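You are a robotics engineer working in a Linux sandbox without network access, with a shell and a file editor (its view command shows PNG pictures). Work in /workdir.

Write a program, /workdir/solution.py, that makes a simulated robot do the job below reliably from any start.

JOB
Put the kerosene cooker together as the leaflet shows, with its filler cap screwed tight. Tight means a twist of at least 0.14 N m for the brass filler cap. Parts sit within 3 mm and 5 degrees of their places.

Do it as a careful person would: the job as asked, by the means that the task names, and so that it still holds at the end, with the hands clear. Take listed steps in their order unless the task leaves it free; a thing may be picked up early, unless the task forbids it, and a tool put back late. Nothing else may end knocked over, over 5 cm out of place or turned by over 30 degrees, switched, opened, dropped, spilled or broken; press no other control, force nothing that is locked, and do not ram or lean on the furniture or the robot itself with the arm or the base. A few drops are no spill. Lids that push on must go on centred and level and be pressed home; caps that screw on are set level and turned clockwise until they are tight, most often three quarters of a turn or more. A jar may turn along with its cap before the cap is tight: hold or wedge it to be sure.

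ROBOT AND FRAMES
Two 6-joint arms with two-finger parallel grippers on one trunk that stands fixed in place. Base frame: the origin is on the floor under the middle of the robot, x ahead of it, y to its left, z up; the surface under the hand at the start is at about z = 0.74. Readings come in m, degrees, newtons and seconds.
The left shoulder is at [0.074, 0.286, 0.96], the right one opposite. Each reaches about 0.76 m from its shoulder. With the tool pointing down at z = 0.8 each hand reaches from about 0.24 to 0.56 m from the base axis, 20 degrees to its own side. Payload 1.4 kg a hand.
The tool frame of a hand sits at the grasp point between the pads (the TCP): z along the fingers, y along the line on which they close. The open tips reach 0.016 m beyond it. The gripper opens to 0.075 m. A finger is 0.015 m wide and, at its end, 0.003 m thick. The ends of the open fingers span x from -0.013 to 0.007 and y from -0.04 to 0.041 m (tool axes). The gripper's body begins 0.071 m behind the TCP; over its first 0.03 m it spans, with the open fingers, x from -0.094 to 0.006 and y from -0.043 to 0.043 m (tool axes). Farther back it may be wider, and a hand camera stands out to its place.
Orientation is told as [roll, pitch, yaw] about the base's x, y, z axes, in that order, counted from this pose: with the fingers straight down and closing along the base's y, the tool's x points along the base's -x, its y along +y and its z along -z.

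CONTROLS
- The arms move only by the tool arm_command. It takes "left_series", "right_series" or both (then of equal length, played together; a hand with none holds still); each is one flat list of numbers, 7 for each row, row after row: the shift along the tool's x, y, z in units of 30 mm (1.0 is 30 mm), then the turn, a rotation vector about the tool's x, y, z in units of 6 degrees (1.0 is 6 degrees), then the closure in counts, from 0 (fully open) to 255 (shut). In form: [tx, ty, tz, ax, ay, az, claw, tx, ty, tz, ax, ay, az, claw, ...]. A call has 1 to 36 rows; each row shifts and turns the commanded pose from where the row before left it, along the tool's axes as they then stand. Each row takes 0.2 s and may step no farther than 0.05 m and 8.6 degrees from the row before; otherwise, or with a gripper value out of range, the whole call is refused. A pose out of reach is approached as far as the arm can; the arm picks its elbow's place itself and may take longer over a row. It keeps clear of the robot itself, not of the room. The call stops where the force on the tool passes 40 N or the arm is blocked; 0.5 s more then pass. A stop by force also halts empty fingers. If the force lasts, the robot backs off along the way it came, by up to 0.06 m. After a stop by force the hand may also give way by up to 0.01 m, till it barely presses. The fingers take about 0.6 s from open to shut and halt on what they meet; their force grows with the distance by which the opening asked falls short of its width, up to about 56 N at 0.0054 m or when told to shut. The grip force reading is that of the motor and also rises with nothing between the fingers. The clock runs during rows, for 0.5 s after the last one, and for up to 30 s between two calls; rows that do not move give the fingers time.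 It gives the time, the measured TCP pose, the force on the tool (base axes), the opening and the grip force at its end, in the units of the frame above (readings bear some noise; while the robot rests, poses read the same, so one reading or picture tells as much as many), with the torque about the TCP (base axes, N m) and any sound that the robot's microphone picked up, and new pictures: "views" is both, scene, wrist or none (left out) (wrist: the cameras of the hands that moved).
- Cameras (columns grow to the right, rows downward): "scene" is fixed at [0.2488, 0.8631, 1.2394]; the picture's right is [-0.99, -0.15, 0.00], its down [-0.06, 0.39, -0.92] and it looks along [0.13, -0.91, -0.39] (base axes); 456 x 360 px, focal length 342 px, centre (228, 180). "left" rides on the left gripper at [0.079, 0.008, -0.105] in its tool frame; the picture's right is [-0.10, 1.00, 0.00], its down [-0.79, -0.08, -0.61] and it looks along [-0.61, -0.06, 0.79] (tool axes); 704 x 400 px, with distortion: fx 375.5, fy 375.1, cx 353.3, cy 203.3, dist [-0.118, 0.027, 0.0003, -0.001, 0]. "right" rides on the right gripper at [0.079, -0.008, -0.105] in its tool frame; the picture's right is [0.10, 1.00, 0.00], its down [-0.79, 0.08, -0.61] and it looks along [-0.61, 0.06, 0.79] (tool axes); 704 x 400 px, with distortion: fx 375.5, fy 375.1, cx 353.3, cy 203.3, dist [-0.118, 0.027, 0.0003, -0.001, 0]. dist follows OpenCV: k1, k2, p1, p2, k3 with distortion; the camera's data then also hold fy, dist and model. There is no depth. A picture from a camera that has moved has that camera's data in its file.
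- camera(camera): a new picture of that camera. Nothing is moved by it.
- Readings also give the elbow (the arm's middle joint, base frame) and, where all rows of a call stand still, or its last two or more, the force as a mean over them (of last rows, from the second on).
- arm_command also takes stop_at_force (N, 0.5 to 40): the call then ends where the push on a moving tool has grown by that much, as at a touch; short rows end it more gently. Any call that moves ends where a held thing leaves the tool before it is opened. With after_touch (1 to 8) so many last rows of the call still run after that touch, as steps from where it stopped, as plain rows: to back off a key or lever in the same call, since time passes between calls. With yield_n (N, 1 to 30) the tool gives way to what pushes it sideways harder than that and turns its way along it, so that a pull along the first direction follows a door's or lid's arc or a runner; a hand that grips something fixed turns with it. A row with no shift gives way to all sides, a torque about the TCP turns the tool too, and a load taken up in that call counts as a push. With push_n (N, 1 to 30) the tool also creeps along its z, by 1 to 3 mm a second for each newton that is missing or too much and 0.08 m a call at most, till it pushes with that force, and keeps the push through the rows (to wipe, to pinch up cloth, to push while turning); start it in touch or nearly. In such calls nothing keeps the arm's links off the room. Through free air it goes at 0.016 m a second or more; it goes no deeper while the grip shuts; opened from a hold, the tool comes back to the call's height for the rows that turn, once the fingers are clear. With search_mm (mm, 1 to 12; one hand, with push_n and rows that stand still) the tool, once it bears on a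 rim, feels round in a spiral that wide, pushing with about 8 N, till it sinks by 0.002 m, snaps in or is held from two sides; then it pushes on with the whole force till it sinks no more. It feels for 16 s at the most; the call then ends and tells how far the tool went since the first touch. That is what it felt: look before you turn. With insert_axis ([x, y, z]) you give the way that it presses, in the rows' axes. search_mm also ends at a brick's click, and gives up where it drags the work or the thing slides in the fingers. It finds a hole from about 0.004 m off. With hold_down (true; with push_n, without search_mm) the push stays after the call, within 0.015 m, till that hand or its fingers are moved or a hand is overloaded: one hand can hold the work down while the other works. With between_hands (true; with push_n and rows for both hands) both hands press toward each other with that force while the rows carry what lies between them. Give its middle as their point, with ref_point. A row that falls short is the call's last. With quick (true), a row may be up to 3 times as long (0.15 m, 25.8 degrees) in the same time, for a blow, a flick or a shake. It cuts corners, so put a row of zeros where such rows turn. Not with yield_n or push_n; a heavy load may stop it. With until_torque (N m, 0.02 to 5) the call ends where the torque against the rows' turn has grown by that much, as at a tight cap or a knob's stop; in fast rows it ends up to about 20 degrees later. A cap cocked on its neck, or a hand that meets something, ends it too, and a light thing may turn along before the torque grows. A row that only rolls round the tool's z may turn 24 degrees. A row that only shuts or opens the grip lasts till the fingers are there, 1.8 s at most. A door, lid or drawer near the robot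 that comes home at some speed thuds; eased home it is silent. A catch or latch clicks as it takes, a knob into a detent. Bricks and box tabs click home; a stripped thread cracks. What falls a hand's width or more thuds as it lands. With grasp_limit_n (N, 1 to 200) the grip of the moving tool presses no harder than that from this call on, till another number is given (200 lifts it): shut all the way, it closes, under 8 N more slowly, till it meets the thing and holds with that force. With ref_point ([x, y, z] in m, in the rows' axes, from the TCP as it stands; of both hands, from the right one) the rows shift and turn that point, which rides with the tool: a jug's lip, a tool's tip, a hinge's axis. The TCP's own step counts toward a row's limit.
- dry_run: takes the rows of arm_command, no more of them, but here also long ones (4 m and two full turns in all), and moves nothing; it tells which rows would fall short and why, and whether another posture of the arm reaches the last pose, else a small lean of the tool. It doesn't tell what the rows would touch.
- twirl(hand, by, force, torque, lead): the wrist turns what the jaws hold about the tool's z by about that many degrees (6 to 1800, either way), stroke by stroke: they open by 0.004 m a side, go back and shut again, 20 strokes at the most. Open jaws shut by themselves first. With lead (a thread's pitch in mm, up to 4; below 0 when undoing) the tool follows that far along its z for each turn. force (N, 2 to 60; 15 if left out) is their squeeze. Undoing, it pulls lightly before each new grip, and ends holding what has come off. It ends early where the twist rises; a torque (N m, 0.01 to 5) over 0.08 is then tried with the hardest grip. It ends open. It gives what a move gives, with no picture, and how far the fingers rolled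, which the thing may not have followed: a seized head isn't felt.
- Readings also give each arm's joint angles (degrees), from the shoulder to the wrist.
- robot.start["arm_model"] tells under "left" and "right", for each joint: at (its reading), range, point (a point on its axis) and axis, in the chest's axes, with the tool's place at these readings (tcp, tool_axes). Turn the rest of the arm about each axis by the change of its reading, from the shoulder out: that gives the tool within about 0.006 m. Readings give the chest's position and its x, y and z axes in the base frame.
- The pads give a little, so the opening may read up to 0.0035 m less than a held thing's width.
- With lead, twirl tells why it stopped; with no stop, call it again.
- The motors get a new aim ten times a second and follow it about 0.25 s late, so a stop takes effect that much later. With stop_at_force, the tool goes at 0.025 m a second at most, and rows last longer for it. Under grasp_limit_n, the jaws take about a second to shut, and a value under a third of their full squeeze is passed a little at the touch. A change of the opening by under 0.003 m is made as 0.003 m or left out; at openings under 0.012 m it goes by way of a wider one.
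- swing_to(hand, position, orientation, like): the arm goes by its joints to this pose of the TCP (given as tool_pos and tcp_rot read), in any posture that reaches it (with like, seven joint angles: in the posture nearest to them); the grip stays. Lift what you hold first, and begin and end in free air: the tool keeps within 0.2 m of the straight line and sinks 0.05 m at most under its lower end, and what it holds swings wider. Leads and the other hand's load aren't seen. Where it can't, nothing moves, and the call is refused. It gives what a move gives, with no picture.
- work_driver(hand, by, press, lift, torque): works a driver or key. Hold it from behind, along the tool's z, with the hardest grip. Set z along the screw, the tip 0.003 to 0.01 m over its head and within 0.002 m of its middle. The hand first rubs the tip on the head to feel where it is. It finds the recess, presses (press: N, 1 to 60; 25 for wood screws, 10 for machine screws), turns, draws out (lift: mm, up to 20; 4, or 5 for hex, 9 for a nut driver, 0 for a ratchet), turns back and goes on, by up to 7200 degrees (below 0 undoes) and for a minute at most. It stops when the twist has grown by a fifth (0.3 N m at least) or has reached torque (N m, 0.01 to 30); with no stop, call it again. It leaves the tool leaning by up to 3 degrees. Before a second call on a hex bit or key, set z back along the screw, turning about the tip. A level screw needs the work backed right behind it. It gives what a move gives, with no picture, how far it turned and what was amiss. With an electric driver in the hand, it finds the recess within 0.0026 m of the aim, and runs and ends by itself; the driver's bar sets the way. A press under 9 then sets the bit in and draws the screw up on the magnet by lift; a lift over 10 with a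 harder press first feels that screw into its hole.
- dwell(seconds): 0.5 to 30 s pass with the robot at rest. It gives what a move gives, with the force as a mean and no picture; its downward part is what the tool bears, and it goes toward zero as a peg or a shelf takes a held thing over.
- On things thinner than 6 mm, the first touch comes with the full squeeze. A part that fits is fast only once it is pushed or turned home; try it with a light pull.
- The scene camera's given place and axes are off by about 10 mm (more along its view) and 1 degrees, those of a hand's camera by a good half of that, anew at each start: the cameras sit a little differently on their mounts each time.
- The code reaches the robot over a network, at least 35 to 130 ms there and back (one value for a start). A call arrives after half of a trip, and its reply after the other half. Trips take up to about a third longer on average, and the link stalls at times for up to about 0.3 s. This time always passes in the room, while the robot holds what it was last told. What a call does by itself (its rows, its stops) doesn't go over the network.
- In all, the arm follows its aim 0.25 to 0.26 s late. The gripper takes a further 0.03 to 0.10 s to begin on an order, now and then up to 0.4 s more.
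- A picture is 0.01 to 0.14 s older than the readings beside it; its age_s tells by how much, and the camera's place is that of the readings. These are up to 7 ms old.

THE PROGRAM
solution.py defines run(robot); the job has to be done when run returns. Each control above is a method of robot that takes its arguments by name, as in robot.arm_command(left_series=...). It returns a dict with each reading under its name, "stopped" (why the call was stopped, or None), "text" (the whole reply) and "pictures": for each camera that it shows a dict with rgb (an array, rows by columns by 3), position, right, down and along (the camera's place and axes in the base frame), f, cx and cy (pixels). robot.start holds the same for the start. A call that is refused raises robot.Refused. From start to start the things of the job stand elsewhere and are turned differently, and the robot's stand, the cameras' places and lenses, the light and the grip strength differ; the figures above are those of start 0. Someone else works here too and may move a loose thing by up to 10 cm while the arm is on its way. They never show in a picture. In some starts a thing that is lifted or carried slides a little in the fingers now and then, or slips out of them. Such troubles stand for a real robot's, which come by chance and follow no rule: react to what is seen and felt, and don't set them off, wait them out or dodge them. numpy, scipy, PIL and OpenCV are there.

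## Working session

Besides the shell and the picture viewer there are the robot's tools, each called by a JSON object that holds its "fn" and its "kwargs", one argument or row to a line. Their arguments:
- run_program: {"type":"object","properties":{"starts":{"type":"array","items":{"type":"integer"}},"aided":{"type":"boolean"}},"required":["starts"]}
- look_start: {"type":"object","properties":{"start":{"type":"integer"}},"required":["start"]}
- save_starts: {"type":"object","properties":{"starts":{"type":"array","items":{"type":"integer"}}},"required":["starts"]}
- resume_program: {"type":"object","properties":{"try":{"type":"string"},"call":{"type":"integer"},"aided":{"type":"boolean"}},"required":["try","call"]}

Start 0 reads:
clock: 0.0
left_tool_pos: [0.2694, 0.038, 0.9939]
left_tcp_rot: [0.7, -0.1, -0.2]
left_contact_force: [-0.9, 0.4, 0.2]
left_moment: [-0.06, -0.02, 0.01]
left_width: 0.075
left_grip_force: 0.0
left_joint angles: [46.2, 21.3, 0.0, 76.0, 83.1, 90.6, 46.0]
left_elbow: [0.1399, 0.2158, 1.2059]
right_tool_pos: [0.2104, -0.5125, 0.9911]
right_tcp_rot: [-0.9, 0.1, -0.2]
right_contact_force: [-0.4, -0.1, -0.1]
right_moment: [0.0, 0.03, -0.01]
right_width: 0.075
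right_grip_force: 0.2
right_joint angles: [-47.1, 2.9, 0.0, 99.2, 77.3, 90.7, -47.0]
right_elbow: [0.0829, -0.3241, 1.2239]
chest position: [0.0, 0.0002, 0.9599]
chest axes: [[1.0, 0.0, 0.0], [0.0, 1.0, 0.0], [0.0, 0.0, 1.0]]
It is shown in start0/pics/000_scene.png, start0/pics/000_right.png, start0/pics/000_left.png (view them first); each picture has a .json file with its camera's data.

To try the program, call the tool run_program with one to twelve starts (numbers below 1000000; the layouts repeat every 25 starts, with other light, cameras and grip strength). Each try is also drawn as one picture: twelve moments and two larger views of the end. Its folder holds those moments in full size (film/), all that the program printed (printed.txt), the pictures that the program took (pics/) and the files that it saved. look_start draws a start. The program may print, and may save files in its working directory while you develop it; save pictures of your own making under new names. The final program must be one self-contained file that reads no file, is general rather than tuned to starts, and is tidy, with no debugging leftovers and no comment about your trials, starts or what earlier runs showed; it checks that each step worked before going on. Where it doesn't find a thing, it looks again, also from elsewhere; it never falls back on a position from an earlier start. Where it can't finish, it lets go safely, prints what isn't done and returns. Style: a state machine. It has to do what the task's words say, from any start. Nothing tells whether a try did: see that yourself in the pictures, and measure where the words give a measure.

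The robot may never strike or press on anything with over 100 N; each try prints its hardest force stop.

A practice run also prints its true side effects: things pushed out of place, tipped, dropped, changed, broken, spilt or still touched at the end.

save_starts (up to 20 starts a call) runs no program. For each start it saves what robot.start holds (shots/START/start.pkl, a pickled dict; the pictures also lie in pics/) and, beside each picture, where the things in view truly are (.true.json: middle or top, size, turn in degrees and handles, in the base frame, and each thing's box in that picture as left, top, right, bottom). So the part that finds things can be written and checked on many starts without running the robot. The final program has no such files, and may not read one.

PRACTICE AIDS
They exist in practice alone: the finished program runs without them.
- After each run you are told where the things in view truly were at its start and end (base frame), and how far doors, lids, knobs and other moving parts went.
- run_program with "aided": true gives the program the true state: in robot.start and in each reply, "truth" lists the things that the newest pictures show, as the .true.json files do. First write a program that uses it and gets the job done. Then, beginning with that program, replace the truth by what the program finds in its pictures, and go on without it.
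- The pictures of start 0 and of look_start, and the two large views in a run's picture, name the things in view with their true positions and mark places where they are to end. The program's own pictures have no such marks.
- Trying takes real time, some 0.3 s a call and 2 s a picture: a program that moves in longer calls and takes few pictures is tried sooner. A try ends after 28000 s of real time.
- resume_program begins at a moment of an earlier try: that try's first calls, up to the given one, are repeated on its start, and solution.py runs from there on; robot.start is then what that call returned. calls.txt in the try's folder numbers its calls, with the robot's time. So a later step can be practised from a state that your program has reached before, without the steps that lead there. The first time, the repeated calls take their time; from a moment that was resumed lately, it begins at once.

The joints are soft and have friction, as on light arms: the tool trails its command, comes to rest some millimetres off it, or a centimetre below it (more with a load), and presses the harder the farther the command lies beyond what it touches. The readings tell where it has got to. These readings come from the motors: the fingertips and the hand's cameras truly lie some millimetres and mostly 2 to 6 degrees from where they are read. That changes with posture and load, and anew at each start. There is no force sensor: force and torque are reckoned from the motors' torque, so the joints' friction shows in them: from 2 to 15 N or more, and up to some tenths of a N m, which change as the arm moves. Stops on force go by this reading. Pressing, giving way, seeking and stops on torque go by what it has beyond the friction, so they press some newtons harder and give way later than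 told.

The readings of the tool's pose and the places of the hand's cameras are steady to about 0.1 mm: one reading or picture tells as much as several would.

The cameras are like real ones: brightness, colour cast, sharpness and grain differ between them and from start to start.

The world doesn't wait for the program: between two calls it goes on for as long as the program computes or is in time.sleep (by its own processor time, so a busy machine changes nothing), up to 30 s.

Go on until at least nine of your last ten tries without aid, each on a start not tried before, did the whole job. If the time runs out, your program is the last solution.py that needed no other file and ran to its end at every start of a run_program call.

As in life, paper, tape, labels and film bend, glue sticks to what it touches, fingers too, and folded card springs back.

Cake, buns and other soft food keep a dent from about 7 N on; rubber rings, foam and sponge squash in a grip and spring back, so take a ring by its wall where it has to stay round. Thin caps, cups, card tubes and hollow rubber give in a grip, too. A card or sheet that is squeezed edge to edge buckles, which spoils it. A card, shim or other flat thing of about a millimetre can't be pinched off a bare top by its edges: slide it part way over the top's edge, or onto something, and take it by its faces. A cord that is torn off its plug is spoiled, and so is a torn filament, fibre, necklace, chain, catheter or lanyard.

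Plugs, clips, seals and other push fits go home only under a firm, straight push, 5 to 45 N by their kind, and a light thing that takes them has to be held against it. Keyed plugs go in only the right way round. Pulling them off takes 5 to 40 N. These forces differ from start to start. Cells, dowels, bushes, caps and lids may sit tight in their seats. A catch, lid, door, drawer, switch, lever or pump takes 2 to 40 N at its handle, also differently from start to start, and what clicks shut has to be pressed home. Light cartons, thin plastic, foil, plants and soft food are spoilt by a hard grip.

```bash
cd /workdir; ls -laR . | head -50; cat start0/pics/*.json; nproc; free -g; python3 -c "import cv2, numpy, scipy, sys; print(cv2.__version__, numpy.__version__, scipy.__version__, sys.version)"; pip list 2>/dev/null
```

```text
.:
total 16
drwxr-xr-x  4 agent agent 4096 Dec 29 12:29 .
drwxr-xr-x 22 root  root  4096 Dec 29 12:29 ..
drwxr-xr-x  2 agent agent 4096 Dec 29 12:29 pics
drwxr-xr-x  3 agent agent 4096 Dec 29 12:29 start0

./pics:
total 8
drwxr-xr-x 2 agent agent 4096 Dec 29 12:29 .
drwxr-xr-x 4 agent agent 4096 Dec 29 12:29 ..

./start0:
total 12
drwxr-xr-x 3 agent agent 4096 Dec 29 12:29 .
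drwxr-xr-x 4 agent agent 4096 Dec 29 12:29 ..
drwxr-xr-x 2 agent agent 4096 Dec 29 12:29 pics

./start0/pics:
total 1064
drwxr-xr-x 2 agent agent   4096 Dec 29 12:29 .
drwxr-xr-x 3 agent agent   4096 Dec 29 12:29 ..
-rw-r--r-- 1 agent agent    273 Jan  1  1970 000_left.json
-rw-r--r-- 1 agent agent 387346 Jan  1  1970 000_left.png
-rw-r--r-- 1 agent agent    275 Jan  1  1970 000_right.json
-rw-r--r-- 1 agent agent 374304 Jan  1  1970 000_right.png
-rw-r--r-- 1 agent agent    195 Jan  1  1970 000_scene.json
-rw-r--r-- 1 agent agent 302372 Jan  1  1970 000_scene.png
{"position": [0.1898, 0.045, 1.0976], "right": [0.0998, 0.9949, 0.012], "down": [0.7848, -0.0861, 0.6138], "along": [0.6117, -0.0519, -0.7894], "f": 375.5, "cx": 353.3, "cy": 203.3, "fy": 375.1, "dist": [-0.118, 0.027, 0.0003, -0.001, 0], "model": "radial", "age_s": 0.136}{"position": [0.1316, -0.5184, 1.0971], "right": [-0.0956, 0.9953, -0.0169], "down": [0.7878, 0.086, 0.6099], "along": [0.6085, 0.0449, -0.7923], "f": 375.5, "cx": 353.3, "cy": 203.3, "fy": 375.1, "dist": [-0.118, 0.027, 0.0003, -0.001, 0], "model": "radial", "age_s": 0.129}{"position": [0.2488, 0.8631, 1.2394], "right": [-0.9893, -0.146, 0.0], "down": [-0.0569, 0.3858, -0.9208], "along": [0.1344, -0.911, -0.39], "f": 341.9, "cx": 228.0, "cy": 180.0, "age_s": 0.109}2
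               total        used        free      shared  buff/cache   available
Mem:               3           0           3           0           0           3
Swap:              0           0           0
4.12.0 2.3.5 1.16.1 3.13.15 (main, Aug  5 2026, 12:25:43) [GCC 15.3.0]
```

View /workdir/start0/pics/000_scene.png

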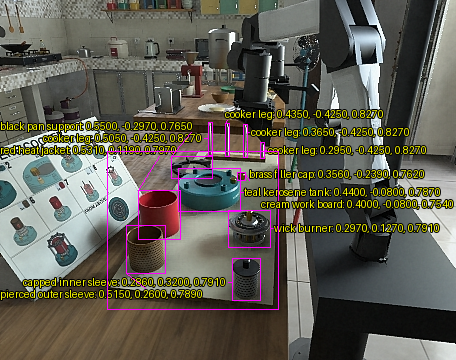

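View /workdir/start0/pics/000_right.png

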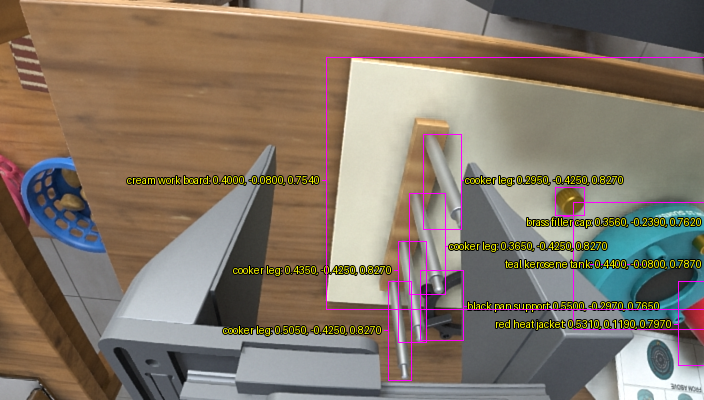

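View /workdir/start0/pics/000_left.png

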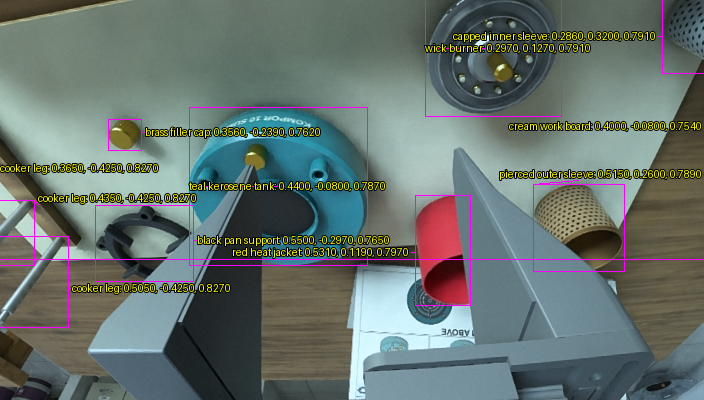

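{"fn": "save_starts", "kwargs": {
  "starts": [0,1,2,3,4,5,6,7,8,9,10,11,12,13,14,15,16,17,18,19]
}}

```text
shots/0: start.pkl, pics/000_scene.true.json, pics/000_right.true.json, pics/000_left.true.json
shots/1: start.pkl, pics/000_scene.true.json, pics/000_right.true.json, pics/000_left.true.json
shots/2: start.pkl, pics/000_scene.true.json, pics/000_right.true.json, pics/000_left.true.json
shots/3: start.pkl, pics/000_scene.true.json, pics/000_right.true.json, pics/000_left.true.json
shots/4: start.pkl, pics/000_scene.true.json, pics/000_right.true.json, pics/000_left.true.json
shots/5: start.pkl, pics/000_scene.true.json, pics/000_right.true.json, pics/000_left.true.json
shots/6: start.pkl, pics/000_scene.true.json, pics/000_right.true.json, pics/000_left.true.json
shots/7: start.pkl, pics/000_scene.true.json, pics/000_right.true.json, pics/000_left.true.json
shots/8: start.pkl, pics/000_scene.true.json, pics/000_right.true.json, pics/000_left.true.json
shots/9: start.pkl, pics/000_scene.true.json, pics/000_right.true.json, pics/000_left.true.json
shots/10: start.pkl, pics/000_scene.true.json, pics/000_right.true.json, pics/000_left.true.json
shots/11: start.pkl, pics/000_scene.true.json, pics/000_right.true.json, pics/000_left.true.json
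shots/12: start.pkl, pics/000_scene.true.json, pics/000_right.true.json, pics/000_left.true.json
shots/13: start.pkl, pics/000_scene.true.json, pics/000_right.true.json, pics/000_left.true.json
shots/14: start.pkl, pics/000_scene.true.json, pics/000_right.true.json, pics/000_left.true.json
shots/15: start.pkl, pics/000_scene.true.json, pics/000_right.true.json, pics/000_left.true.json
shots/16: start.pkl, pics/000_scene.true.json, pics/000_right.true.json, pics/000_left.true.json
shots/17: start.pkl, pics/000_scene.true.json, pics/000_right.true.json, pics/000_left.true.json
shots/18: start.pkl, pics/000_scene.true.json, pics/000_right.true.json, pics/000_left.true.json
shots/19: start.pkl, pics/000_scene.true.json, pics/000_right.true.json, pics/000_left.true.json
```

{"fn": "look_start", "kwargs": {
  "start": 1
}}

```text
clock: 0.0
left_tool_pos: [0.2821, 0.4296, 0.99]
left_tcp_rot: [0.6, 0.7, 0.1]
left_contact_force: [0.4, 0.1, -0.9]
left_moment: [0.0, 0.0, 0.03]
left_width: 0.075
left_grip_force: 0.1
left_joint angles: [-25.5, 5.5, 0.0, 96.7, 78.2, 90.9, -25.5]
left_elbow: [0.1008, 0.3202, 1.2232]
right_tool_pos: [0.287, -0.1712, 0.9916]
right_tcp_rot: [0.5, -0.1, 0.0]
right_contact_force: [0.1, -0.6, 0.4]
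right_moment: [-0.01, -0.01, -0.01]
right_width: 0.075
right_grip_force: 0.2
right_joint angles: [25.2, 5.8, 0.0, 95.8, 78.1, 89.6, 25.2]
right_elbow: [0.102, -0.2798, 1.223]
chest position: [0.0, 0.0, 0.9599]
chest axes: [[1.0, 0.0, 0.0], [0.0, 1.0, 0.0], [0.0, 0.0, 1.0]]
pictures: runs/002_start1/pics/000_scene.png, runs/002_start1/pics/000_right.png, runs/002_start1/pics/000_left.png
```

```bash
cd /workdir; ls -R shots/0 runs; cat shots/0/pics/000_scene.true.json; echo; python3 -c "
import pickle
d=pickle.load(open('shots/0/start.pkl','rb'))
for k,v in d.items():
    if k=='pictures':
        for c,p in v.items(): print(c,{a:(b if a!='rgb' else b.shape) for a,b in p.items()})
    else: print(k,':',v)
"
```

```text
runs:
002_start1

runs/002_start1:
pics

runs/002_start1/pics:
000_left.json
000_left.png
000_right.json
000_right.png
000_scene.json
000_scene.png

shots/0:
pics
start.pkl

shots/0/pics:
000_left.json
000_left.png
000_left.true.json
000_right.json
000_right.png
000_right.true.json
000_scene.json
000_scene.png
000_scene.true.json
{"time_s": 0.0, "things": [{"name": "teal kerosene tank", "centre": [0.44, -0.08, 0.787], "size": [0.19, 0.19, 0.071], "yaw": -90.0, "tilt": 0, "foot_top_z": [0.752, 0.823], "box": [178, 168, 240, 211]}, {"name": "wick burner", "centre": [0.297, 0.127, 0.791], "size": [0.104, 0.104, 0.078], "yaw": -22.0, "tilt": 0, "foot_top_z": [0.752, 0.83], "box": [228, 210, 270, 247]}, {"name": "capped inner sleeve", "centre": [0.286, 0.32, 0.791], "size": [0.054, 0.054, 0.078], "yaw": -20.0, "tilt": 0, "foot_top_z": [0.752, 0.83], "box": [232, 258, 260, 300]}, {"name": "pierced outer sleeve", "centre": [0.515, 0.26, 0.789], "size": [0.077, 0.077, 0.074], "yaw": 37.0, "tilt": 0, "foot_top_z": [0.752, 0.826], "box": [126, 225, 165, 273]}, {"name":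 "red heat jacket", "centre": [0.531, 0.119, 0.797], "size": [0.099, 0.099, 0.09], "yaw": -168.0, "tilt": 0, "foot_top_z": [0.752, 0.842], "box": [138, 190, 180, 239]}, {"name": "cooker leg", "centre": [0.295, -0.425, 0.827], "size": [0.013, 0.013, 0.147], "yaw": -90.0, "tilt": 0, "foot_top_z": [0.754, 0.901], "box": [260, 142, 264, 158]}, {"name": "cooker leg", "centre": [0.365, -0.425, 0.827], "size": [0.013, 0.013, 0.147], "yaw": -90.0, "tilt": 0, "foot_top_z": [0.754, 0.901], "box": [243, 124, 247, 157]}, {"name": "cooker leg", "centre": [0.435, -0.425, 0.827], "size": [0.013, 0.013, 0.147], "yaw": -90.0, "tilt": 0, "foot_top_z": [0.754, 0.901], "box": [225, 123, 229, 156]}, {"name": "cooker leg", "centre": [0.505, -0.425, 0.827], "size": [0.013, 0.013, 0.147], "yaw": -90.0, "tilt": 0, "foot_top_z": [0.754, 0.901], "box": [208, 122, 212, 155]}, {"name": "black pan support", "centre": [0.55, -0.297, 0.765], "size": [0.152, 0.152, 0.026], "yaw": -62.0, "tilt": 0, "foot_top_z": [0.752, 0.778], "box": [171, 156, 212, 178]}, {"name": "brass filler cap", "centre": [0.356, -0.239, 0.762], "size": [0.027, 0.027, 0.02], "yaw": 10.0, "tilt": 0, "foot_top_z": [0.752, 0.772], "box": [237, 172, 245, 180]}, {"name": "cream work board", "centre": [0.4, -0.08, 0.754], "size": [0.86, 0.34, 0.028], "yaw": -90.0, "tilt": 0, "foot_top_z": [0.74, 0.768], "box": [107, 151, 278, 309]}]}
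stopped : None
text : clock: 0.0
left_tool_pos: [0.2694, 0.038, 0.9939]
left_tcp_rot: [0.7, -0.1, -0.2]
left_contact_force: [-0.9, 0.4, 0.2]
left_moment: [-0.06, -0.02, 0.01]
left_width: 0.075
left_grip_force: 0.0
left_joint angles: [46.2, 21.3, 0.0, 76.0, 83.1, 90.6, 46.0]
left_elbow: [0.1399, 0.2158, 1.2059]
right_tool_pos: [0.2104, -0.5125, 0.9911]
right_tcp_rot: [-0.9, 0.1, -0.2]
right_contact_force: [-0.4, -0.1, -0.1]
right_moment: [0.0, 0.03, -0.01]
right_width: 0.075
right_grip_force: 0.2
right_joint angles: [-47.1, 2.9, 0.0, 99.2, 77.3, 90.7, -47.0]
right_elbow: [0.0829, -0.3241, 1.2239]
chest position: [0.0, 0.0002, 0.9599]
chest axes: [[1.0, 0.0, 0.0], [0.0, 1.0, 0.0], [0.0, 0.0, 1.0]]
clock : 0.0
left_tool_pos : [0.2694, 0.038, 0.9939]
left_tcp_rot : [0.7, -0.1, -0.2]
left_contact_force : [-0.9, 0.4, 0.2]
left_moment : [-0.06, -0.02, 0.01]
left_width : 0.075
left_grip_force : 0.0
left_joint angles : [46.2, 21.3, 0.0, 76.0, 83.1, 90.6, 46.0]
left_elbow : [0.1399, 0.2158, 1.2059]
right_tool_pos : [0.2104, -0.5125, 0.9911]
right_tcp_rot : [-0.9, 0.1, -0.2]
right_contact_force : [-0.4, -0.1, -0.1]
right_moment : [0.0, 0.03, -0.01]
right_width : 0.075
right_grip_force : 0.2
right_joint angles : [-47.1, 2.9, 0.0, 99.2, 77.3, 90.7, -47.0]
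right_elbow : [0.0829, -0.3241, 1.2239]
chest position : [0.0, 0.0002, 0.9599]
chest axes : [[1.0, 0.0, 0.0], [0.0, 1.0, 0.0], [0.0, 0.0, 1.0]]
scene {'position': array([0.2488, 0.8631, 1.2394]), 'right': array([-0.9893, -0.146 ,  0.    ]), 'down': array([-0.0569,  0.3858, -0.9208]), 'along': array([ 0.1344, -0.911 , -0.39  ]), 'f': 341.9, 'cx': 228.0, 'cy': 180.0, 'age_s': 0.109, 'rgb': (360, 456, 3)}
right {'position': array([ 0.1316, -0.5184,  1.0971]), 'right': array([-0.0956,  0.9953, -0.0169]), 'down': array([0.7878, 0.086 , 0.6099]), 'along': array([ 0.6085,  0.0449, -0.7923]), 'f': 375.5, 'cx': 353.3, 'cy': 203.3, 'fy': 375.1, 'dist': array([-0.118 ,  0.027 ,  0.0003, -0.001 ,  0.    ]), 'model': 'radial', 'age_s': 0.129, 'rgb': (400, 704, 3)}
left {'position': array([0.1898, 0.045 , 1.0976]), 'right': array([0.0998, 0.9949, 0.012 ]), 'down': array([ 0.7848, -0.0861,  0.6138]), 'along': array([ 0.6117, -0.0519, -0.7894]), 'f': 375.5, 'cx': 353.3, 'cy': 203.3, 'fy': 375.1, 'dist': array([-0.118 ,  0.027 ,  0.0003, -0.001 ,  0.    ]), 'model': 'radial', 'age_s': 0.136, 'rgb': (400, 704, 3)}
arm_model : {'left': {'at': [46.24, 21.29, 0.01, 76.05, 83.11, 90.57, 46.05], 'range': [[-148.0, 173.0], [-88.0, 118.0], [0.0, 0.0], [2.0, 175.0], [-88.0, 88.0], [2.0, 178.0], [-118.0, 118.0]], 'point': [[0.06, 0.3, -0.0409], [0.0738, 0.2855, 0.0], [0.0738, 0.2855, 0.0], [0.1401, 0.2163, 0.246], [0.3134, 0.0353, 0.2742], [0.3404, 0.0072, 0.1999], [0.3131, 0.0361, 0.1649]], 'axis': [[0.0, 0.0, -1.0], [0.7223, 0.6916, 0.0], [0.0, 0.0, 0.0], [0.7223, 0.6916, 0.0], [0.7223, 0.6916, 0.0], [0.6916, -0.7223, -0.0077], [-0.0018, -0.0124, 0.9999]], 'slides': [False, False, False, False, False, False, False], 'tcp': [0.2694, 0.0379, 0.0339], 'tool_axes': [[-1.0, 0.0035, -0.0018], [0.0034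, 0.9999, 0.0124], [0.0018, 0.0124, -0.9999]]}, 'right': {'at': [-47.11, 2.92, 0.0, 99.16, 77.33, 90.73, -46.95], 'range': [[-148.0, 173.0], [-88.0, 118.0], [0.0, 0.0], [2.0, 175.0], [-88.0, 88.0], [2.0, 178.0], [-118.0, 118.0]], 'point': [[0.06, -0.3, -0.0409], [0.0736, -0.3146, 0.0], [0.0736, -0.3146, 0.0], [0.0828, -0.3245, 0.2637], [0.2544, -0.5092, 0.2711], [0.2818, -0.5387, 0.1975], [0.2548, -0.5104, 0.1618]], 'axis': [[0.0, 0.0, 1.0], [0.7327, 0.6806, 0.0], [0.0, 0.0, 0.0], [0.7327, 0.6806, 0.0], [0.7327, 0.6806, 0.0], [-0.6805, 0.7327, -0.0103], [-0.0024, -0.0162, -0.9999]], 'slides': [False, False, False, False, False, False, False], 'tcp': [0.2105, -0.5124, 0.0309], 'tool_axes': [[-1.0, 0.0029, 0.0023], [0.0028, 0.9999, -0.0162], [-0.0024, -0.0162, -0.9999]]}}
```

View /workdir/runs/002_start1/pics/000_scene.png

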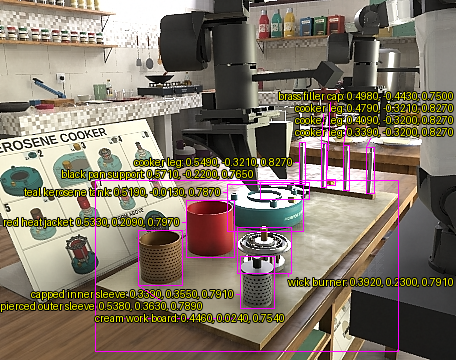

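```bash
cd /workdir; mkdir -p v tools; python3 -c "
import json,pickle,numpy as np
for s in range(20):
    d=pickle.load(open(f'shots/{s}/start.pkl','rb'))
    T={}
    for c in ['scene','left','right']:
        for t in json.load(open(f'shots/{s}/pics/000_{c}.true.json'))['things']:
            T[(t['name'],tuple(t['centre']))]=t
    print('---',s,d['left_tool_pos'],d['right_tool_pos'],d['pictures']['scene']['position'])
    print('; '.join(f\"{t['name'].split()[-1]} {t['centre'][0]:.3f} {t['centre'][1]:.3f} {t['centre'][2]:.3f} y{t['yaw']:.0f}\" for t in T.values()))
"
python3 -c "
import cv2,numpy as np
ims=[cv2.imread(f'/workdir/shots/{s}/pics/000_scene.png') for s in range(20)]
for k in range(2):
    g=np.vstack([np.hstack(ims[k*9+i*3:k*9+i*3+3]) for i in range(3)])
    cv2.imwrite(f'/workdir/v/scenes{k}.png',g)
"
```

```text
--- 0 [0.2694, 0.038, 0.9939] [0.2104, -0.5125, 0.9911] [0.2488 0.8631 1.2394]
tank 0.440 -0.080 0.787 y-90; burner 0.297 0.127 0.791 y-22; sleeve 0.286 0.320 0.791 y-20; sleeve 0.515 0.260 0.789 y37; jacket 0.531 0.119 0.797 y-168; leg 0.295 -0.425 0.827 y-90; leg 0.365 -0.425 0.827 y-90; leg 0.435 -0.425 0.827 y-90; leg 0.505 -0.425 0.827 y-90; support 0.550 -0.297 0.765 y-62; cap 0.356 -0.239 0.762 y10; board 0.400 -0.080 0.754 y-90
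--- 1 [0.2821, 0.4296, 0.99] [0.287, -0.1712, 0.9916] [0.014  0.929  1.1248]
tank 0.519 -0.013 0.787 y-91; burner 0.392 0.230 0.791 y109; sleeve 0.339 0.355 0.791 y19; sleeve 0.538 0.363 0.789 y-173; jacket 0.533 0.209 0.797 y-90; leg 0.339 -0.320 0.827 y-90; leg 0.409 -0.320 0.827 y-90; leg 0.479 -0.321 0.827 y-90; leg 0.549 -0.321 0.827 y-90; support 0.571 -0.220 0.765 y87; cap 0.498 -0.443 0.750 y-146; board 0.446 0.024 0.754 y-90
--- 2 [0.2728, 0.4485, 0.9902] [0.2534, -0.4779, 0.9904] [-0.5411 -0.7448  1.472 ]
tank 0.442 0.043 0.787 y-90; burner 0.259 0.065 0.791 y-96; sleeve 0.436 0.449 0.791 y-60; sleeve 0.489 0.358 0.789 y-90; jacket 0.488 0.228 0.797 y-90; leg 0.296 -0.301 0.827 y-90; leg 0.366 -0.301 0.827 y-90; leg 0.436 -0.302 0.827 y-90; leg 0.506 -0.302 0.827 y-90; support 0.539 -0.176 0.765 y125; cap 0.527 -0.369 0.762 y-47
--- 3 [0.2996, 0.1477, 0.9923] [0.2601, -0.4665, 0.9897] [-0.2824  1.9721  1.7646]
tank 0.384 -0.120 0.787 y7; burner 0.392 0.377 0.791 y-64; sleeve 0.507 0.373 0.791 y98; sleeve 0.594 0.397 0.789 y-83; jacket 0.557 0.262 0.797 y168; leg 0.345 -0.275 0.827 y-90; leg 0.415 -0.275 0.827 y-90; leg 0.485 -0.275 0.827 y-90; leg 0.555 -0.275 0.827 y-90; support 0.612 -0.174 0.765 y91; cap 0.320 0.099 0.762 y66; board 0.450 0.070 0.754 y-90
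--- 4 [0.2566, 0.4736, 0.9885] [0.3073, -0.134, 0.9906] [0.2559 1.0284 1.1054]
tank 0.443 0.087 0.787 y-91; burner 0.389 0.275 0.791 y-111; sleeve 0.288 0.475 0.791 y-108; sleeve 0.479 0.421 0.789 y-168; jacket 0.528 0.291 0.797 y-88; leg 0.291 -0.255 0.827 y-91; leg 0.361 -0.256 0.827 y-91; leg 0.431 -0.258 0.827 y-91; leg 0.501 -0.259 0.827 y-91; support 0.495 -0.110 0.765 y86; cap 0.240 -0.306 0.762 y67; board 0.403 0.088 0.754 y-91
--- 5 [0.3056, 0.1327, 0.9917] [0.3085, -0.1304, 0.9907] [ 0.1498 -0.813   1.1881]
tank 0.438 0.018 0.787 y-90; burner 0.353 0.240 0.791 y-16; sleeve 0.401 0.389 0.791 y103; sleeve 0.494 0.335 0.789 y13; jacket 0.484 0.203 0.797 y-90; leg 0.290 -0.325 0.827 y-90; leg 0.360 -0.326 0.827 y-90; leg 0.430 -0.326 0.827 y-90; leg 0.500 -0.327 0.827 y-90; support 0.492 -0.213 0.765 y72; cap 0.329 -0.138 0.762 y-19; board 0.398 0.019 0.754 y-90
--- 6 [0.3003, 0.1528, 1.0216] [0.267, -0.4553, 0.9876] [0.1051 1.2359 1.4204]
tank 0.488 0.063 0.787 y-89; burner 0.299 0.235 0.791 y70; sleeve 0.389 0.426 0.791 y72; sleeve 0.517 0.365 0.789 y-72; jacket 0.529 0.249 0.797 y-89; leg 0.349 -0.284 0.827 y-89; leg 0.419 -0.283 0.827 y-89; leg 0.489 -0.282 0.827 y-89; leg 0.559 -0.280 0.827 y-89; support 0.590 -0.143 0.765 y9; cap 0.307 -0.132 0.762 y-165; board 0.448 0.063 0.754 y-89
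--- 7 [0.2943, 0.1586, 0.99] [0.2775, -0.4401, 0.9883] [0.3682 1.0039 1.2832]
tank 0.490 0.117 0.787 y-90; burner 0.322 0.318 0.791 y82; sleeve 0.286 0.427 0.791 y-16; sleeve 0.571 0.434 0.789 y-172; jacket 0.568 0.303 0.797 y114; leg 0.348 -0.229 0.827 y-90; leg 0.418 -0.228 0.827 y-90; leg 0.488 -0.228 0.827 y-90; leg 0.558 -0.227 0.827 y-90; support 0.625 -0.079 0.765 y12; cap 0.401 -0.183 0.762 y123; board 0.450 0.117 0.754 y-90
--- 8 [0.293, 0.4164, 1.0163] [0.225, -0.508, 0.9903] [0.2468 0.8859 1.1135]
tank 0.486 -0.061 0.787 y-90; burner 0.364 0.109 0.791 y-176; sleeve 0.336 0.320 0.791 y-64; sleeve 0.571 0.261 0.789 y83; jacket 0.532 0.124 0.797 y-90; leg 0.340 -0.405 0.827 y-90; leg 0.410 -0.406 0.827 y-90; leg 0.480 -0.406 0.827 y-90; leg 0.550 -0.406 0.827 y-90; support 0.532 -0.258 0.765 y6; cap 0.284 -0.187 0.762 y73
--- 9 [0.3314, 0.2146, 0.9907] [0.3116, -0.1166, 0.9908] [0.3928 0.9962 1.2351]
tank 0.502 0.087 0.787 y-90; burner 0.339 0.276 0.791 y63; sleeve 0.357 0.439 0.791 y-44; sleeve 0.540 0.417 0.789 y-57; jacket 0.548 0.272 0.797 y-90; leg 0.355 -0.257 0.827 y-90; leg 0.425 -0.258 0.827 y-90; leg 0.495 -0.258 0.827 y-90; leg 0.565 -0.258 0.827 y-90; support 0.536 -0.123 0.765 y-90; cap 0.320 -0.134 0.762 y-127; board 0.462 0.087 0.754 y-90
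--- 10 [0.2963, 0.1529, 0.9913] [0.2597, -0.4676, 0.9878] [-0.1724  1.2023  1.1425]
tank 0.498 0.070 0.787 y-90; burner 0.310 0.213 0.791 y80; sleeve 0.372 0.411 0.791 y-123; sleeve 0.583 0.414 0.789 y140; jacket 0.543 0.255 0.797 y-90; leg 0.353 -0.275 0.827 y-90; leg 0.423 -0.275 0.827 y-90; leg 0.493 -0.275 0.827 y-90; leg 0.563 -0.275 0.827 y-90; support 0.533 -0.140 0.765 y-90; cap 0.414 -0.330 0.762 y3; board 0.458 0.070 0.754 y-90
--- 11 [0.2731, -0.001, 0.9932] [0.3375, -0.3399, 0.9903] [-0.5094 -1.3721  1.5418]
tank 0.442 -0.088 0.787 y-91; burner 0.261 0.016 0.791 y42; sleeve 0.331 0.278 0.791 y92; sleeve 0.534 0.255 0.789 y135; jacket 0.476 0.109 0.797 y-69; leg 0.294 -0.431 0.827 y-91; leg 0.364 -0.432 0.827 y-91; leg 0.434 -0.433 0.827 y-91; leg 0.504 -0.433 0.827 y-91; support 0.528 -0.324 0.765 y92; cap 0.231 -0.503 0.762 y-2; board 0.402 -0.087 0.754 y-91
--- 12 [0.2738, 0.0204, 0.9923] [0.1976, -0.5208, 1.0228] [0.087  0.8396 1.1232]
tank 0.444 -0.104 0.787 y-89; burner 0.264 0.014 0.791 y150; sleeve 0.299 0.188 0.791 y156; sleeve 0.528 0.252 0.789 y127; jacket 0.474 0.096 0.797 y-1; leg 0.302 -0.451 0.827 y-89; leg 0.372 -0.450 0.827 y-89; leg 0.442 -0.449 0.827 y-89; leg 0.512 -0.449 0.827 y-89; support 0.480 -0.335 0.765 y-5; cap 0.251 -0.158 0.762 y-40; board 0.404 -0.105 0.754 y-89
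--- 13 [0.3052, 0.3889, 0.9898] [0.3166, -0.2353, 0.991] [0.1367 1.2006 1.2084]
tank 0.438 -0.077 0.787 y-89; burner 0.268 0.129 0.791 y100; sleeve 0.298 0.328 0.791 y45; sleeve 0.515 0.277 0.789 y53; jacket 0.479 0.109 0.797 y-89; leg 0.300 -0.425 0.827 y-89; leg 0.370 -0.424 0.827 y-89; leg 0.440 -0.422 0.827 y-89; leg 0.510 -0.421 0.827 y-89; support 0.522 -0.306 0.765 y-93; cap 0.429 -0.464 0.762 y-124; board 0.398 -0.078 0.754 y-89
--- 14 [0.3073, 0.1309, 0.991] [0.3036, -0.1379, 0.991] [0.2485 0.9764 1.1549]
tank 0.495 0.068 0.787 y-88; burner 0.348 0.336 0.791 y151; sleeve 0.322 0.104 0.791 y-162; sleeve 0.543 0.394 0.789 y5; jacket 0.534 0.255 0.797 y-88; leg 0.361 -0.281 0.827 y-88; leg 0.431 -0.279 0.827 y-88; leg 0.501 -0.277 0.827 y-88; leg 0.571 -0.274 0.827 y-88; support 0.608 -0.141 0.765 y-97; cap 0.394 -0.208 0.762 y62; board 0.455 0.067 0.754 y-88
--- 15 [0.2941, 0.1578, 0.9907] [0.2641, -0.4591, 0.9872] [0.4243 0.984  1.1653]
tank 0.490 0.070 0.787 y-90; burner 0.350 0.294 0.791 y180; sleeve 0.477 0.360 0.791 y-115; sleeve 0.583 0.395 0.789 y134; jacket 0.535 0.255 0.797 y-90; leg 0.345 -0.275 0.827 y-90; leg 0.415 -0.275 0.827 y-90; leg 0.485 -0.275 0.827 y-90; leg 0.555 -0.275 0.827 y-90; support 0.515 -0.148 0.765 y165; cap 0.338 -0.155 0.762 y-128; board 0.450 0.070 0.754 y-90
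--- 16 [0.287, 0.4252, 0.9871] [0.2317, -0.495, 0.9891] [0.0297 0.0382 1.7962]
tank 0.441 -0.047 0.787 y-90; burner 0.275 0.135 0.791 y-78; sleeve 0.360 0.250 0.791 y164; sleeve 0.526 0.276 0.789 y162; jacket 0.508 0.156 0.797 y168; leg 0.298 -0.393 0.827 y-90; leg 0.368 -0.393 0.827 y-90; leg 0.438 -0.392 0.827 y-90; leg 0.508 -0.392 0.827 y-90; support 0.534 -0.246 0.765 y-4; cap 0.258 -0.033 0.762 y151
--- 17 [0.2957, 0.406, 0.991] [0.2185, -0.5145, 1.0311] [-0.2024 -0.8096  1.2909]
tank 0.486 0.014 0.787 y-89; burner 0.352 0.325 0.791 y-125; sleeve 0.329 0.001 0.791 y90; sleeve 0.572 0.318 0.789 y28; jacket 0.529 0.199 0.797 y-89; leg 0.345 -0.333 0.827 y-89; leg 0.415 -0.332 0.827 y-89; leg 0.485 -0.331 0.827 y-89; leg 0.555 -0.330 0.827 y-89; support 0.570 -0.197 0.765 y-75; cap 0.444 -0.397 0.762 y-177
--- 18 [0.301, 0.1403, 0.9913] [0.2691, -0.4563, 1.0128] [0.1184 0.8682 1.0949]
tank 0.497 0.073 0.787 y-90; burner 0.310 0.085 0.791 y86; sleeve 0.432 0.363 0.791 y169; sleeve 0.574 0.416 0.789 y-17; jacket 0.540 0.258 0.797 y-90; leg 0.355 -0.274 0.827 y-90; leg 0.425 -0.273 0.827 y-90; leg 0.495 -0.272 0.827 y-90; leg 0.565 -0.272 0.827 y-90; support 0.600 -0.138 0.765 y118; cap 0.275 -0.115 0.755 y25; board 0.457 0.072 0.754 y-90
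--- 19 [0.279, 0.4416, 1.0252] [0.2486, -0.4845, 0.9901] [-0.2079  1.2081  1.1955]
tank 0.489 0.080 0.787 y-90; burner 0.333 0.334 0.791 y-166; sleeve 0.338 0.093 0.791 y-37; sleeve 0.526 0.405 0.789 y-162; jacket 0.533 0.265 0.797 y-90; leg 0.346 -0.266 0.827 y-90; leg 0.416 -0.266 0.827 y-90; leg 0.486 -0.265 0.827 y-90; leg 0.556 -0.265 0.827 y-90; support 0.624 -0.130 0.765 y-180; cap 0.558 -0.319 0.762 y-127
```

View /workdir/v/scenes0.png

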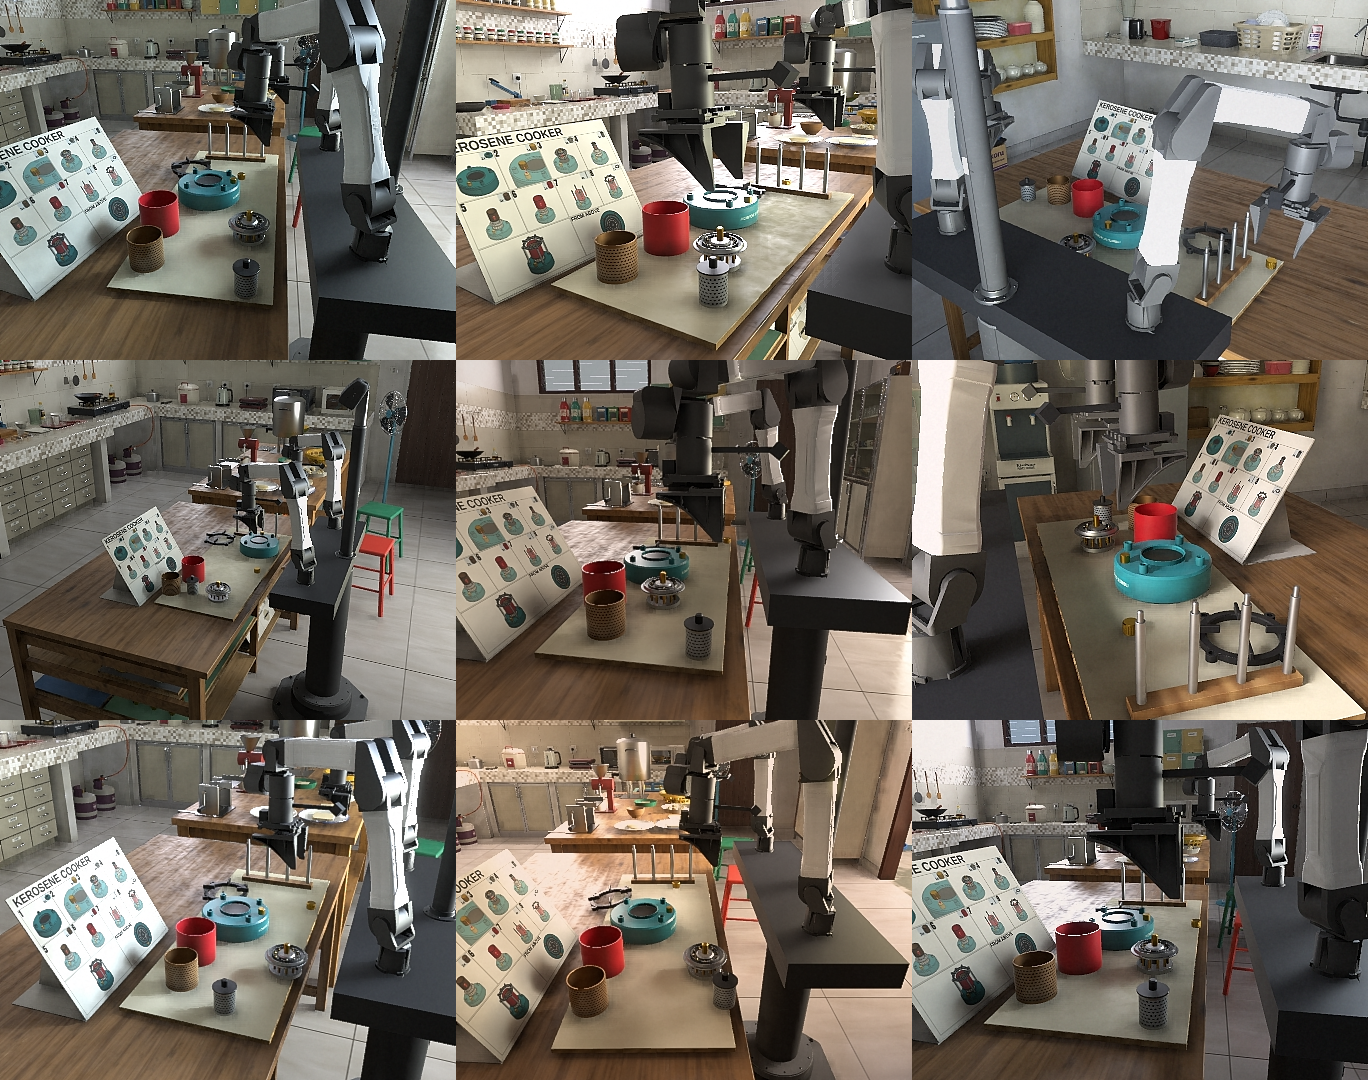

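```bash
cd /workdir; cat > tools/base.py <<'EOF'
import numpy as np, cv2, pickle, time
from scipy.spatial.transform import Rotation as Rot
R0=np.diag([-1.,1,-1])
def rpy2R(r): return Rot.from_euler('xyz',r,degrees=True).as_matrix()@R0
def R2rpy(R): return Rot.from_matrix(R@R0).as_euler('xyz',degrees=True)
class Arm:
    def __init__(s,robot,side):
        s.robot=robot; s.side=side; s.last=robot.start; s.claw=0
        s.cp,s.cR=s.pose()
    def pose(s):
        return np.array(s.last[s.side+'_tool_pos']),rpy2R(s.last[s.side+'_tcp_rot'])
    def rows(s,p0,Ra,p1,Rb,step=0.04,turn=8,n=None):
        rv=Rot.from_matrix(Ra.T@Rb).as_rotvec(degrees=True)
        n=n or max(1,int(np.ceil(max(np.linalg.norm(p1-p0)/step,np.linalg.norm(rv)/turn))))
        out=[];R=Ra
        for i in range(n):
            out+=list(R.T@(p1-p0)/n/0.03)+list(rv/n/6)+[s.claw]
            R=R@Rot.from_rotvec(rv/n,degrees=True).as_matrix()
        return [float(v) for v in out]
    def cmd(s,rows,**k):
        s.last=s.robot.arm_command(**{s.side+'_series':rows},**k); return s.last
    def move(s,p,rpy,**k):
        p=np.array(p,float);R=rpy2R(rpy)
        rk={a:k.pop(a) for a in ('step','turn','n') if a in k}
        r=s.cmd(s.rows(s.cp,s.cR,p,R,**rk),**k)
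        s.cp,s.cR=p,R
        print(s.side,'cmd',p.round(4),np.round(rpy,1),'got',r[s.side+'_tool_pos'],r[s.side+'_tcp_rot'],r[s.side+'_contact_force'],r[s.side+'_joint angles'],r['stopped'],r['clock'])
        return r
    def pic(s):
        return s.robot.camera(camera=s.side)
EOF
cat tools/base.py > solution.py; cat >> solution.py <<'EOF'
def run(robot):
    L=Arm(robot,'left'); R=Arm(robot,'right')
    print(robot.start['truth'])
    r=L.move([0.40,0.15,1.0],[0,-15,0],views='wrist')
    print(r['text']); print(r.keys())
    L.move([0.52,0.15,1.0],[0,-30,0],views='wrist')
    L.move([0.52,0.25,1.0],[0,-30,0],views='wrist')
    L.move([0.58,0.25,0.95],[0,-30,0],views='wrist')
    L.move([0.58,0.15,0.95],[0,-30,0],views='wrist')
    L.move([0.58,0.05,0.95],[0,-30,0],views='wrist')
    L.move([0.58,0.05,1.02],[0,-45,0],views='wrist')
    L.move([0.58,0.15,1.02],[0,-45,0],views='wrist')
    L.move([0.58,0.25,1.02],[0,-45,0],views='wrist')
    r=L.pic(); print(r['text']); print(r.keys())
    r=robot.dwell(seconds=1); print(r['text'])
    r=L.cmd([0,0,0,0,0,0,0]); print(r['text'])
    r=L.cmd([0,0,0,0,0,0,0]); print(r['text'])
EOF
```

```text
(no output)
```

{"fn": "run_program", "kwargs": {
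  "starts": [0],
  "aided": true
}}

```text
start 0: the program ran to its end; ended at 14 s after 13 calls; force stops 0; side effects: none; picture: runs/003_start0/film.png
truly, at the start (base frame, m): teal kerosene tank middle [0.44, -0.08, 0.787], turned -90.0 degrees; wick burner middle [0.297, 0.127, 0.791], turned -22.0 degrees; capped inner sleeve middle [0.286, 0.32, 0.791], turned -20.0 degrees; pierced outer sleeve middle [0.515, 0.26, 0.789], turned 37.0 degrees; red heat jacket middle [0.531, 0.119, 0.797], turned -168.0 degrees; cooker leg middle [0.295, -0.425, 0.827], turned -90.0 degrees; cooker leg middle [0.365, -0.425, 0.827], turned -90.0 degrees; cooker leg middle [0.435, -0.425, 0.827], turned -90.0 degrees; cooker leg middle [0.505, -0.425, 0.827], turned -90.0 degrees; black pan support middle [0.55, -0.297, 0.765], turned -62.0 degrees; brass filler cap middle [0.356, -0.239, 0.762], turned 10.0 degrees; cream work board middle [0.4, -0.08, 0.754], turned -90.0 degrees
truly, at the end (base frame, m): teal kerosene tank middle [0.44, -0.08, 0.787], turned -90.0 degrees; wick burner middle [0.297, 0.127, 0.791], turned -22.0 degrees; capped inner sleeve middle [0.286, 0.32, 0.791], turned -20.0 degrees; pierced outer sleeve middle [0.515, 0.26, 0.789], turned 37.0 degrees; red heat jacket middle [0.531, 0.119, 0.797], turned -168.0 degrees; cooker leg middle [0.295, -0.425, 0.827], turned -90.0 degrees; cooker leg middle [0.365, -0.425, 0.827], turned -90.0 degrees; cooker leg middle [0.435, -0.425, 0.827], turned -90.0 degrees; cooker leg middle [0.505, -0.425, 0.827], turned -90.0 degrees; black pan support middle [0.55, -0.297, 0.765], turned -62.0 degrees; brass filler cap middle [0.356, -0.239, 0.762], turned 10.0 degrees; kerosene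 cooker leaflet middle [0.749, 0.174, 0.873], turned -101.0 degrees
2.3, 24.9, 0.0, 74.2, 36.3, 92.0, 1.9] None 11.0
taken
dict_keys(['stopped', 'text', 'taken', 'truth', 'pictures'])
clock: 12.6
left_tool_pos: [0.5797, 0.2845, 1.0183]
left_tcp_rot: [0.2, -44.7, 0.5]
left_contact_force: [2.0, -0.3, -0.1]
left_mean force: [2.23, -0.22, 0.78]
left_moment: [0.01, 0.0, 0.03]
left_width: 0.075
left_grip_force: 0.0
left_joint angles: [2.2, 24.9, 0.0, 74.2, 36.2, 92.1, 1.9]
left_elbow: [0.1913, 0.2949, 1.1991]
right_tool_pos: [0.2104, -0.5124, 0.9911]
right_tcp_rot: [-0.9, 0.1, -0.2]
right_contact_force: [0.1, -0.3, -0.8]
right_mean force: [-0.18, -0.05, 0.12]
right_moment: [-0.02, 0.0, 0.0]
right_width: 0.075
right_grip_force: 0.0
right_joint angles: [-47.1, 2.9, 0.0, 99.2, 77.3, 90.7, -47.0]
right_elbow: [0.083, -0.324, 1.224]
chest position: [0.0, 0.0002, 0.9599]
chest axes: [[1.0, 0.0, 0.0], [0.0, 1.0, 0.0], [0.0, 0.0, 1.0]]
clock: 13.4
left_tool_pos: [0.5797, 0.2845, 1.0183]
left_tcp_rot: [0.2, -44.7, 0.4]
left_contact_force: [1.6, -0.2, 0.5]
left_mean force: [2.21, -0.1, 0.93]
left_moment: [0.03, 0.02, 0.04]
left_width: 0.075
left_grip_force: 0.1
left_joint angles: [2.2, 24.9, 0.0, 74.2, 36.2, 92.1, 1.9]
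left_elbow: [0.1913, 0.2949, 1.1991]
right_tool_pos: [0.2104, -0.5124, 0.9911]
right_tcp_rot: [-0.9, 0.1, -0.2]
right_contact_force: [0.7, 0.4, 0.3]
right_mean force: [-0.19, 0.04, -0.16]
right_moment: [-0.01, 0.0, -0.05]
right_width: 0.075
right_grip_force: 0.0
right_joint angles: [-47.1, 2.9, 0.0, 99.2, 77.3, 90.7, -47.0]
right_elbow: [0.083, -0.324, 1.224]
left joints allow a turn about the tool's z of: [120.0, -120.0]
chest position: [0.0, 0.0002, 0.9599]
chest axes: [[1.0, 0.0, 0.0], [0.0, 1.0, 0.0], [0.0, 0.0, 1.0]]
clock: 14.2
left_tool_pos: [0.5797, 0.2845, 1.0183]
left_tcp_rot: [0.2, -44.7, 0.4]
left_contact_force: [1.9, -0.6, 0.0]
left_mean force: [2.22, -0.17, 0.79]
left_moment: [0.01, 0.03, 0.01]
left_width: 0.075
left_grip_force: 0.0
left_joint angles: [2.2, 24.9, 0.0, 74.2, 36.2, 92.1, 1.9]
left_elbow: [0.1913, 0.2949, 1.1991]
right_tool_pos: [0.2104, -0.5124, 0.9911]
right_tcp_rot: [-0.9, 0.1, -0.2]
right_contact_force: [-0.4, 0.1, 0.0]
right_mean force: [0.33, -0.13, -0.07]
right_moment: [0.03, 0.04, -0.01]
right_width: 0.075
right_grip_force: 0.0
right_joint angles: [-47.1, 2.9, 0.0, 99.2, 77.3, 90.7, -47.0]
right_elbow: [0.083, -0.324, 1.224]
left joints allow a turn about the tool's z of: [120.0, -120.0]
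chest position: [0.0, 0.0002, 0.9599]
chest axes: [[1.0, 0.0, 0.0], [0.0, 1.0, 0.0], [0.0, 0.0, 1.0]]
```

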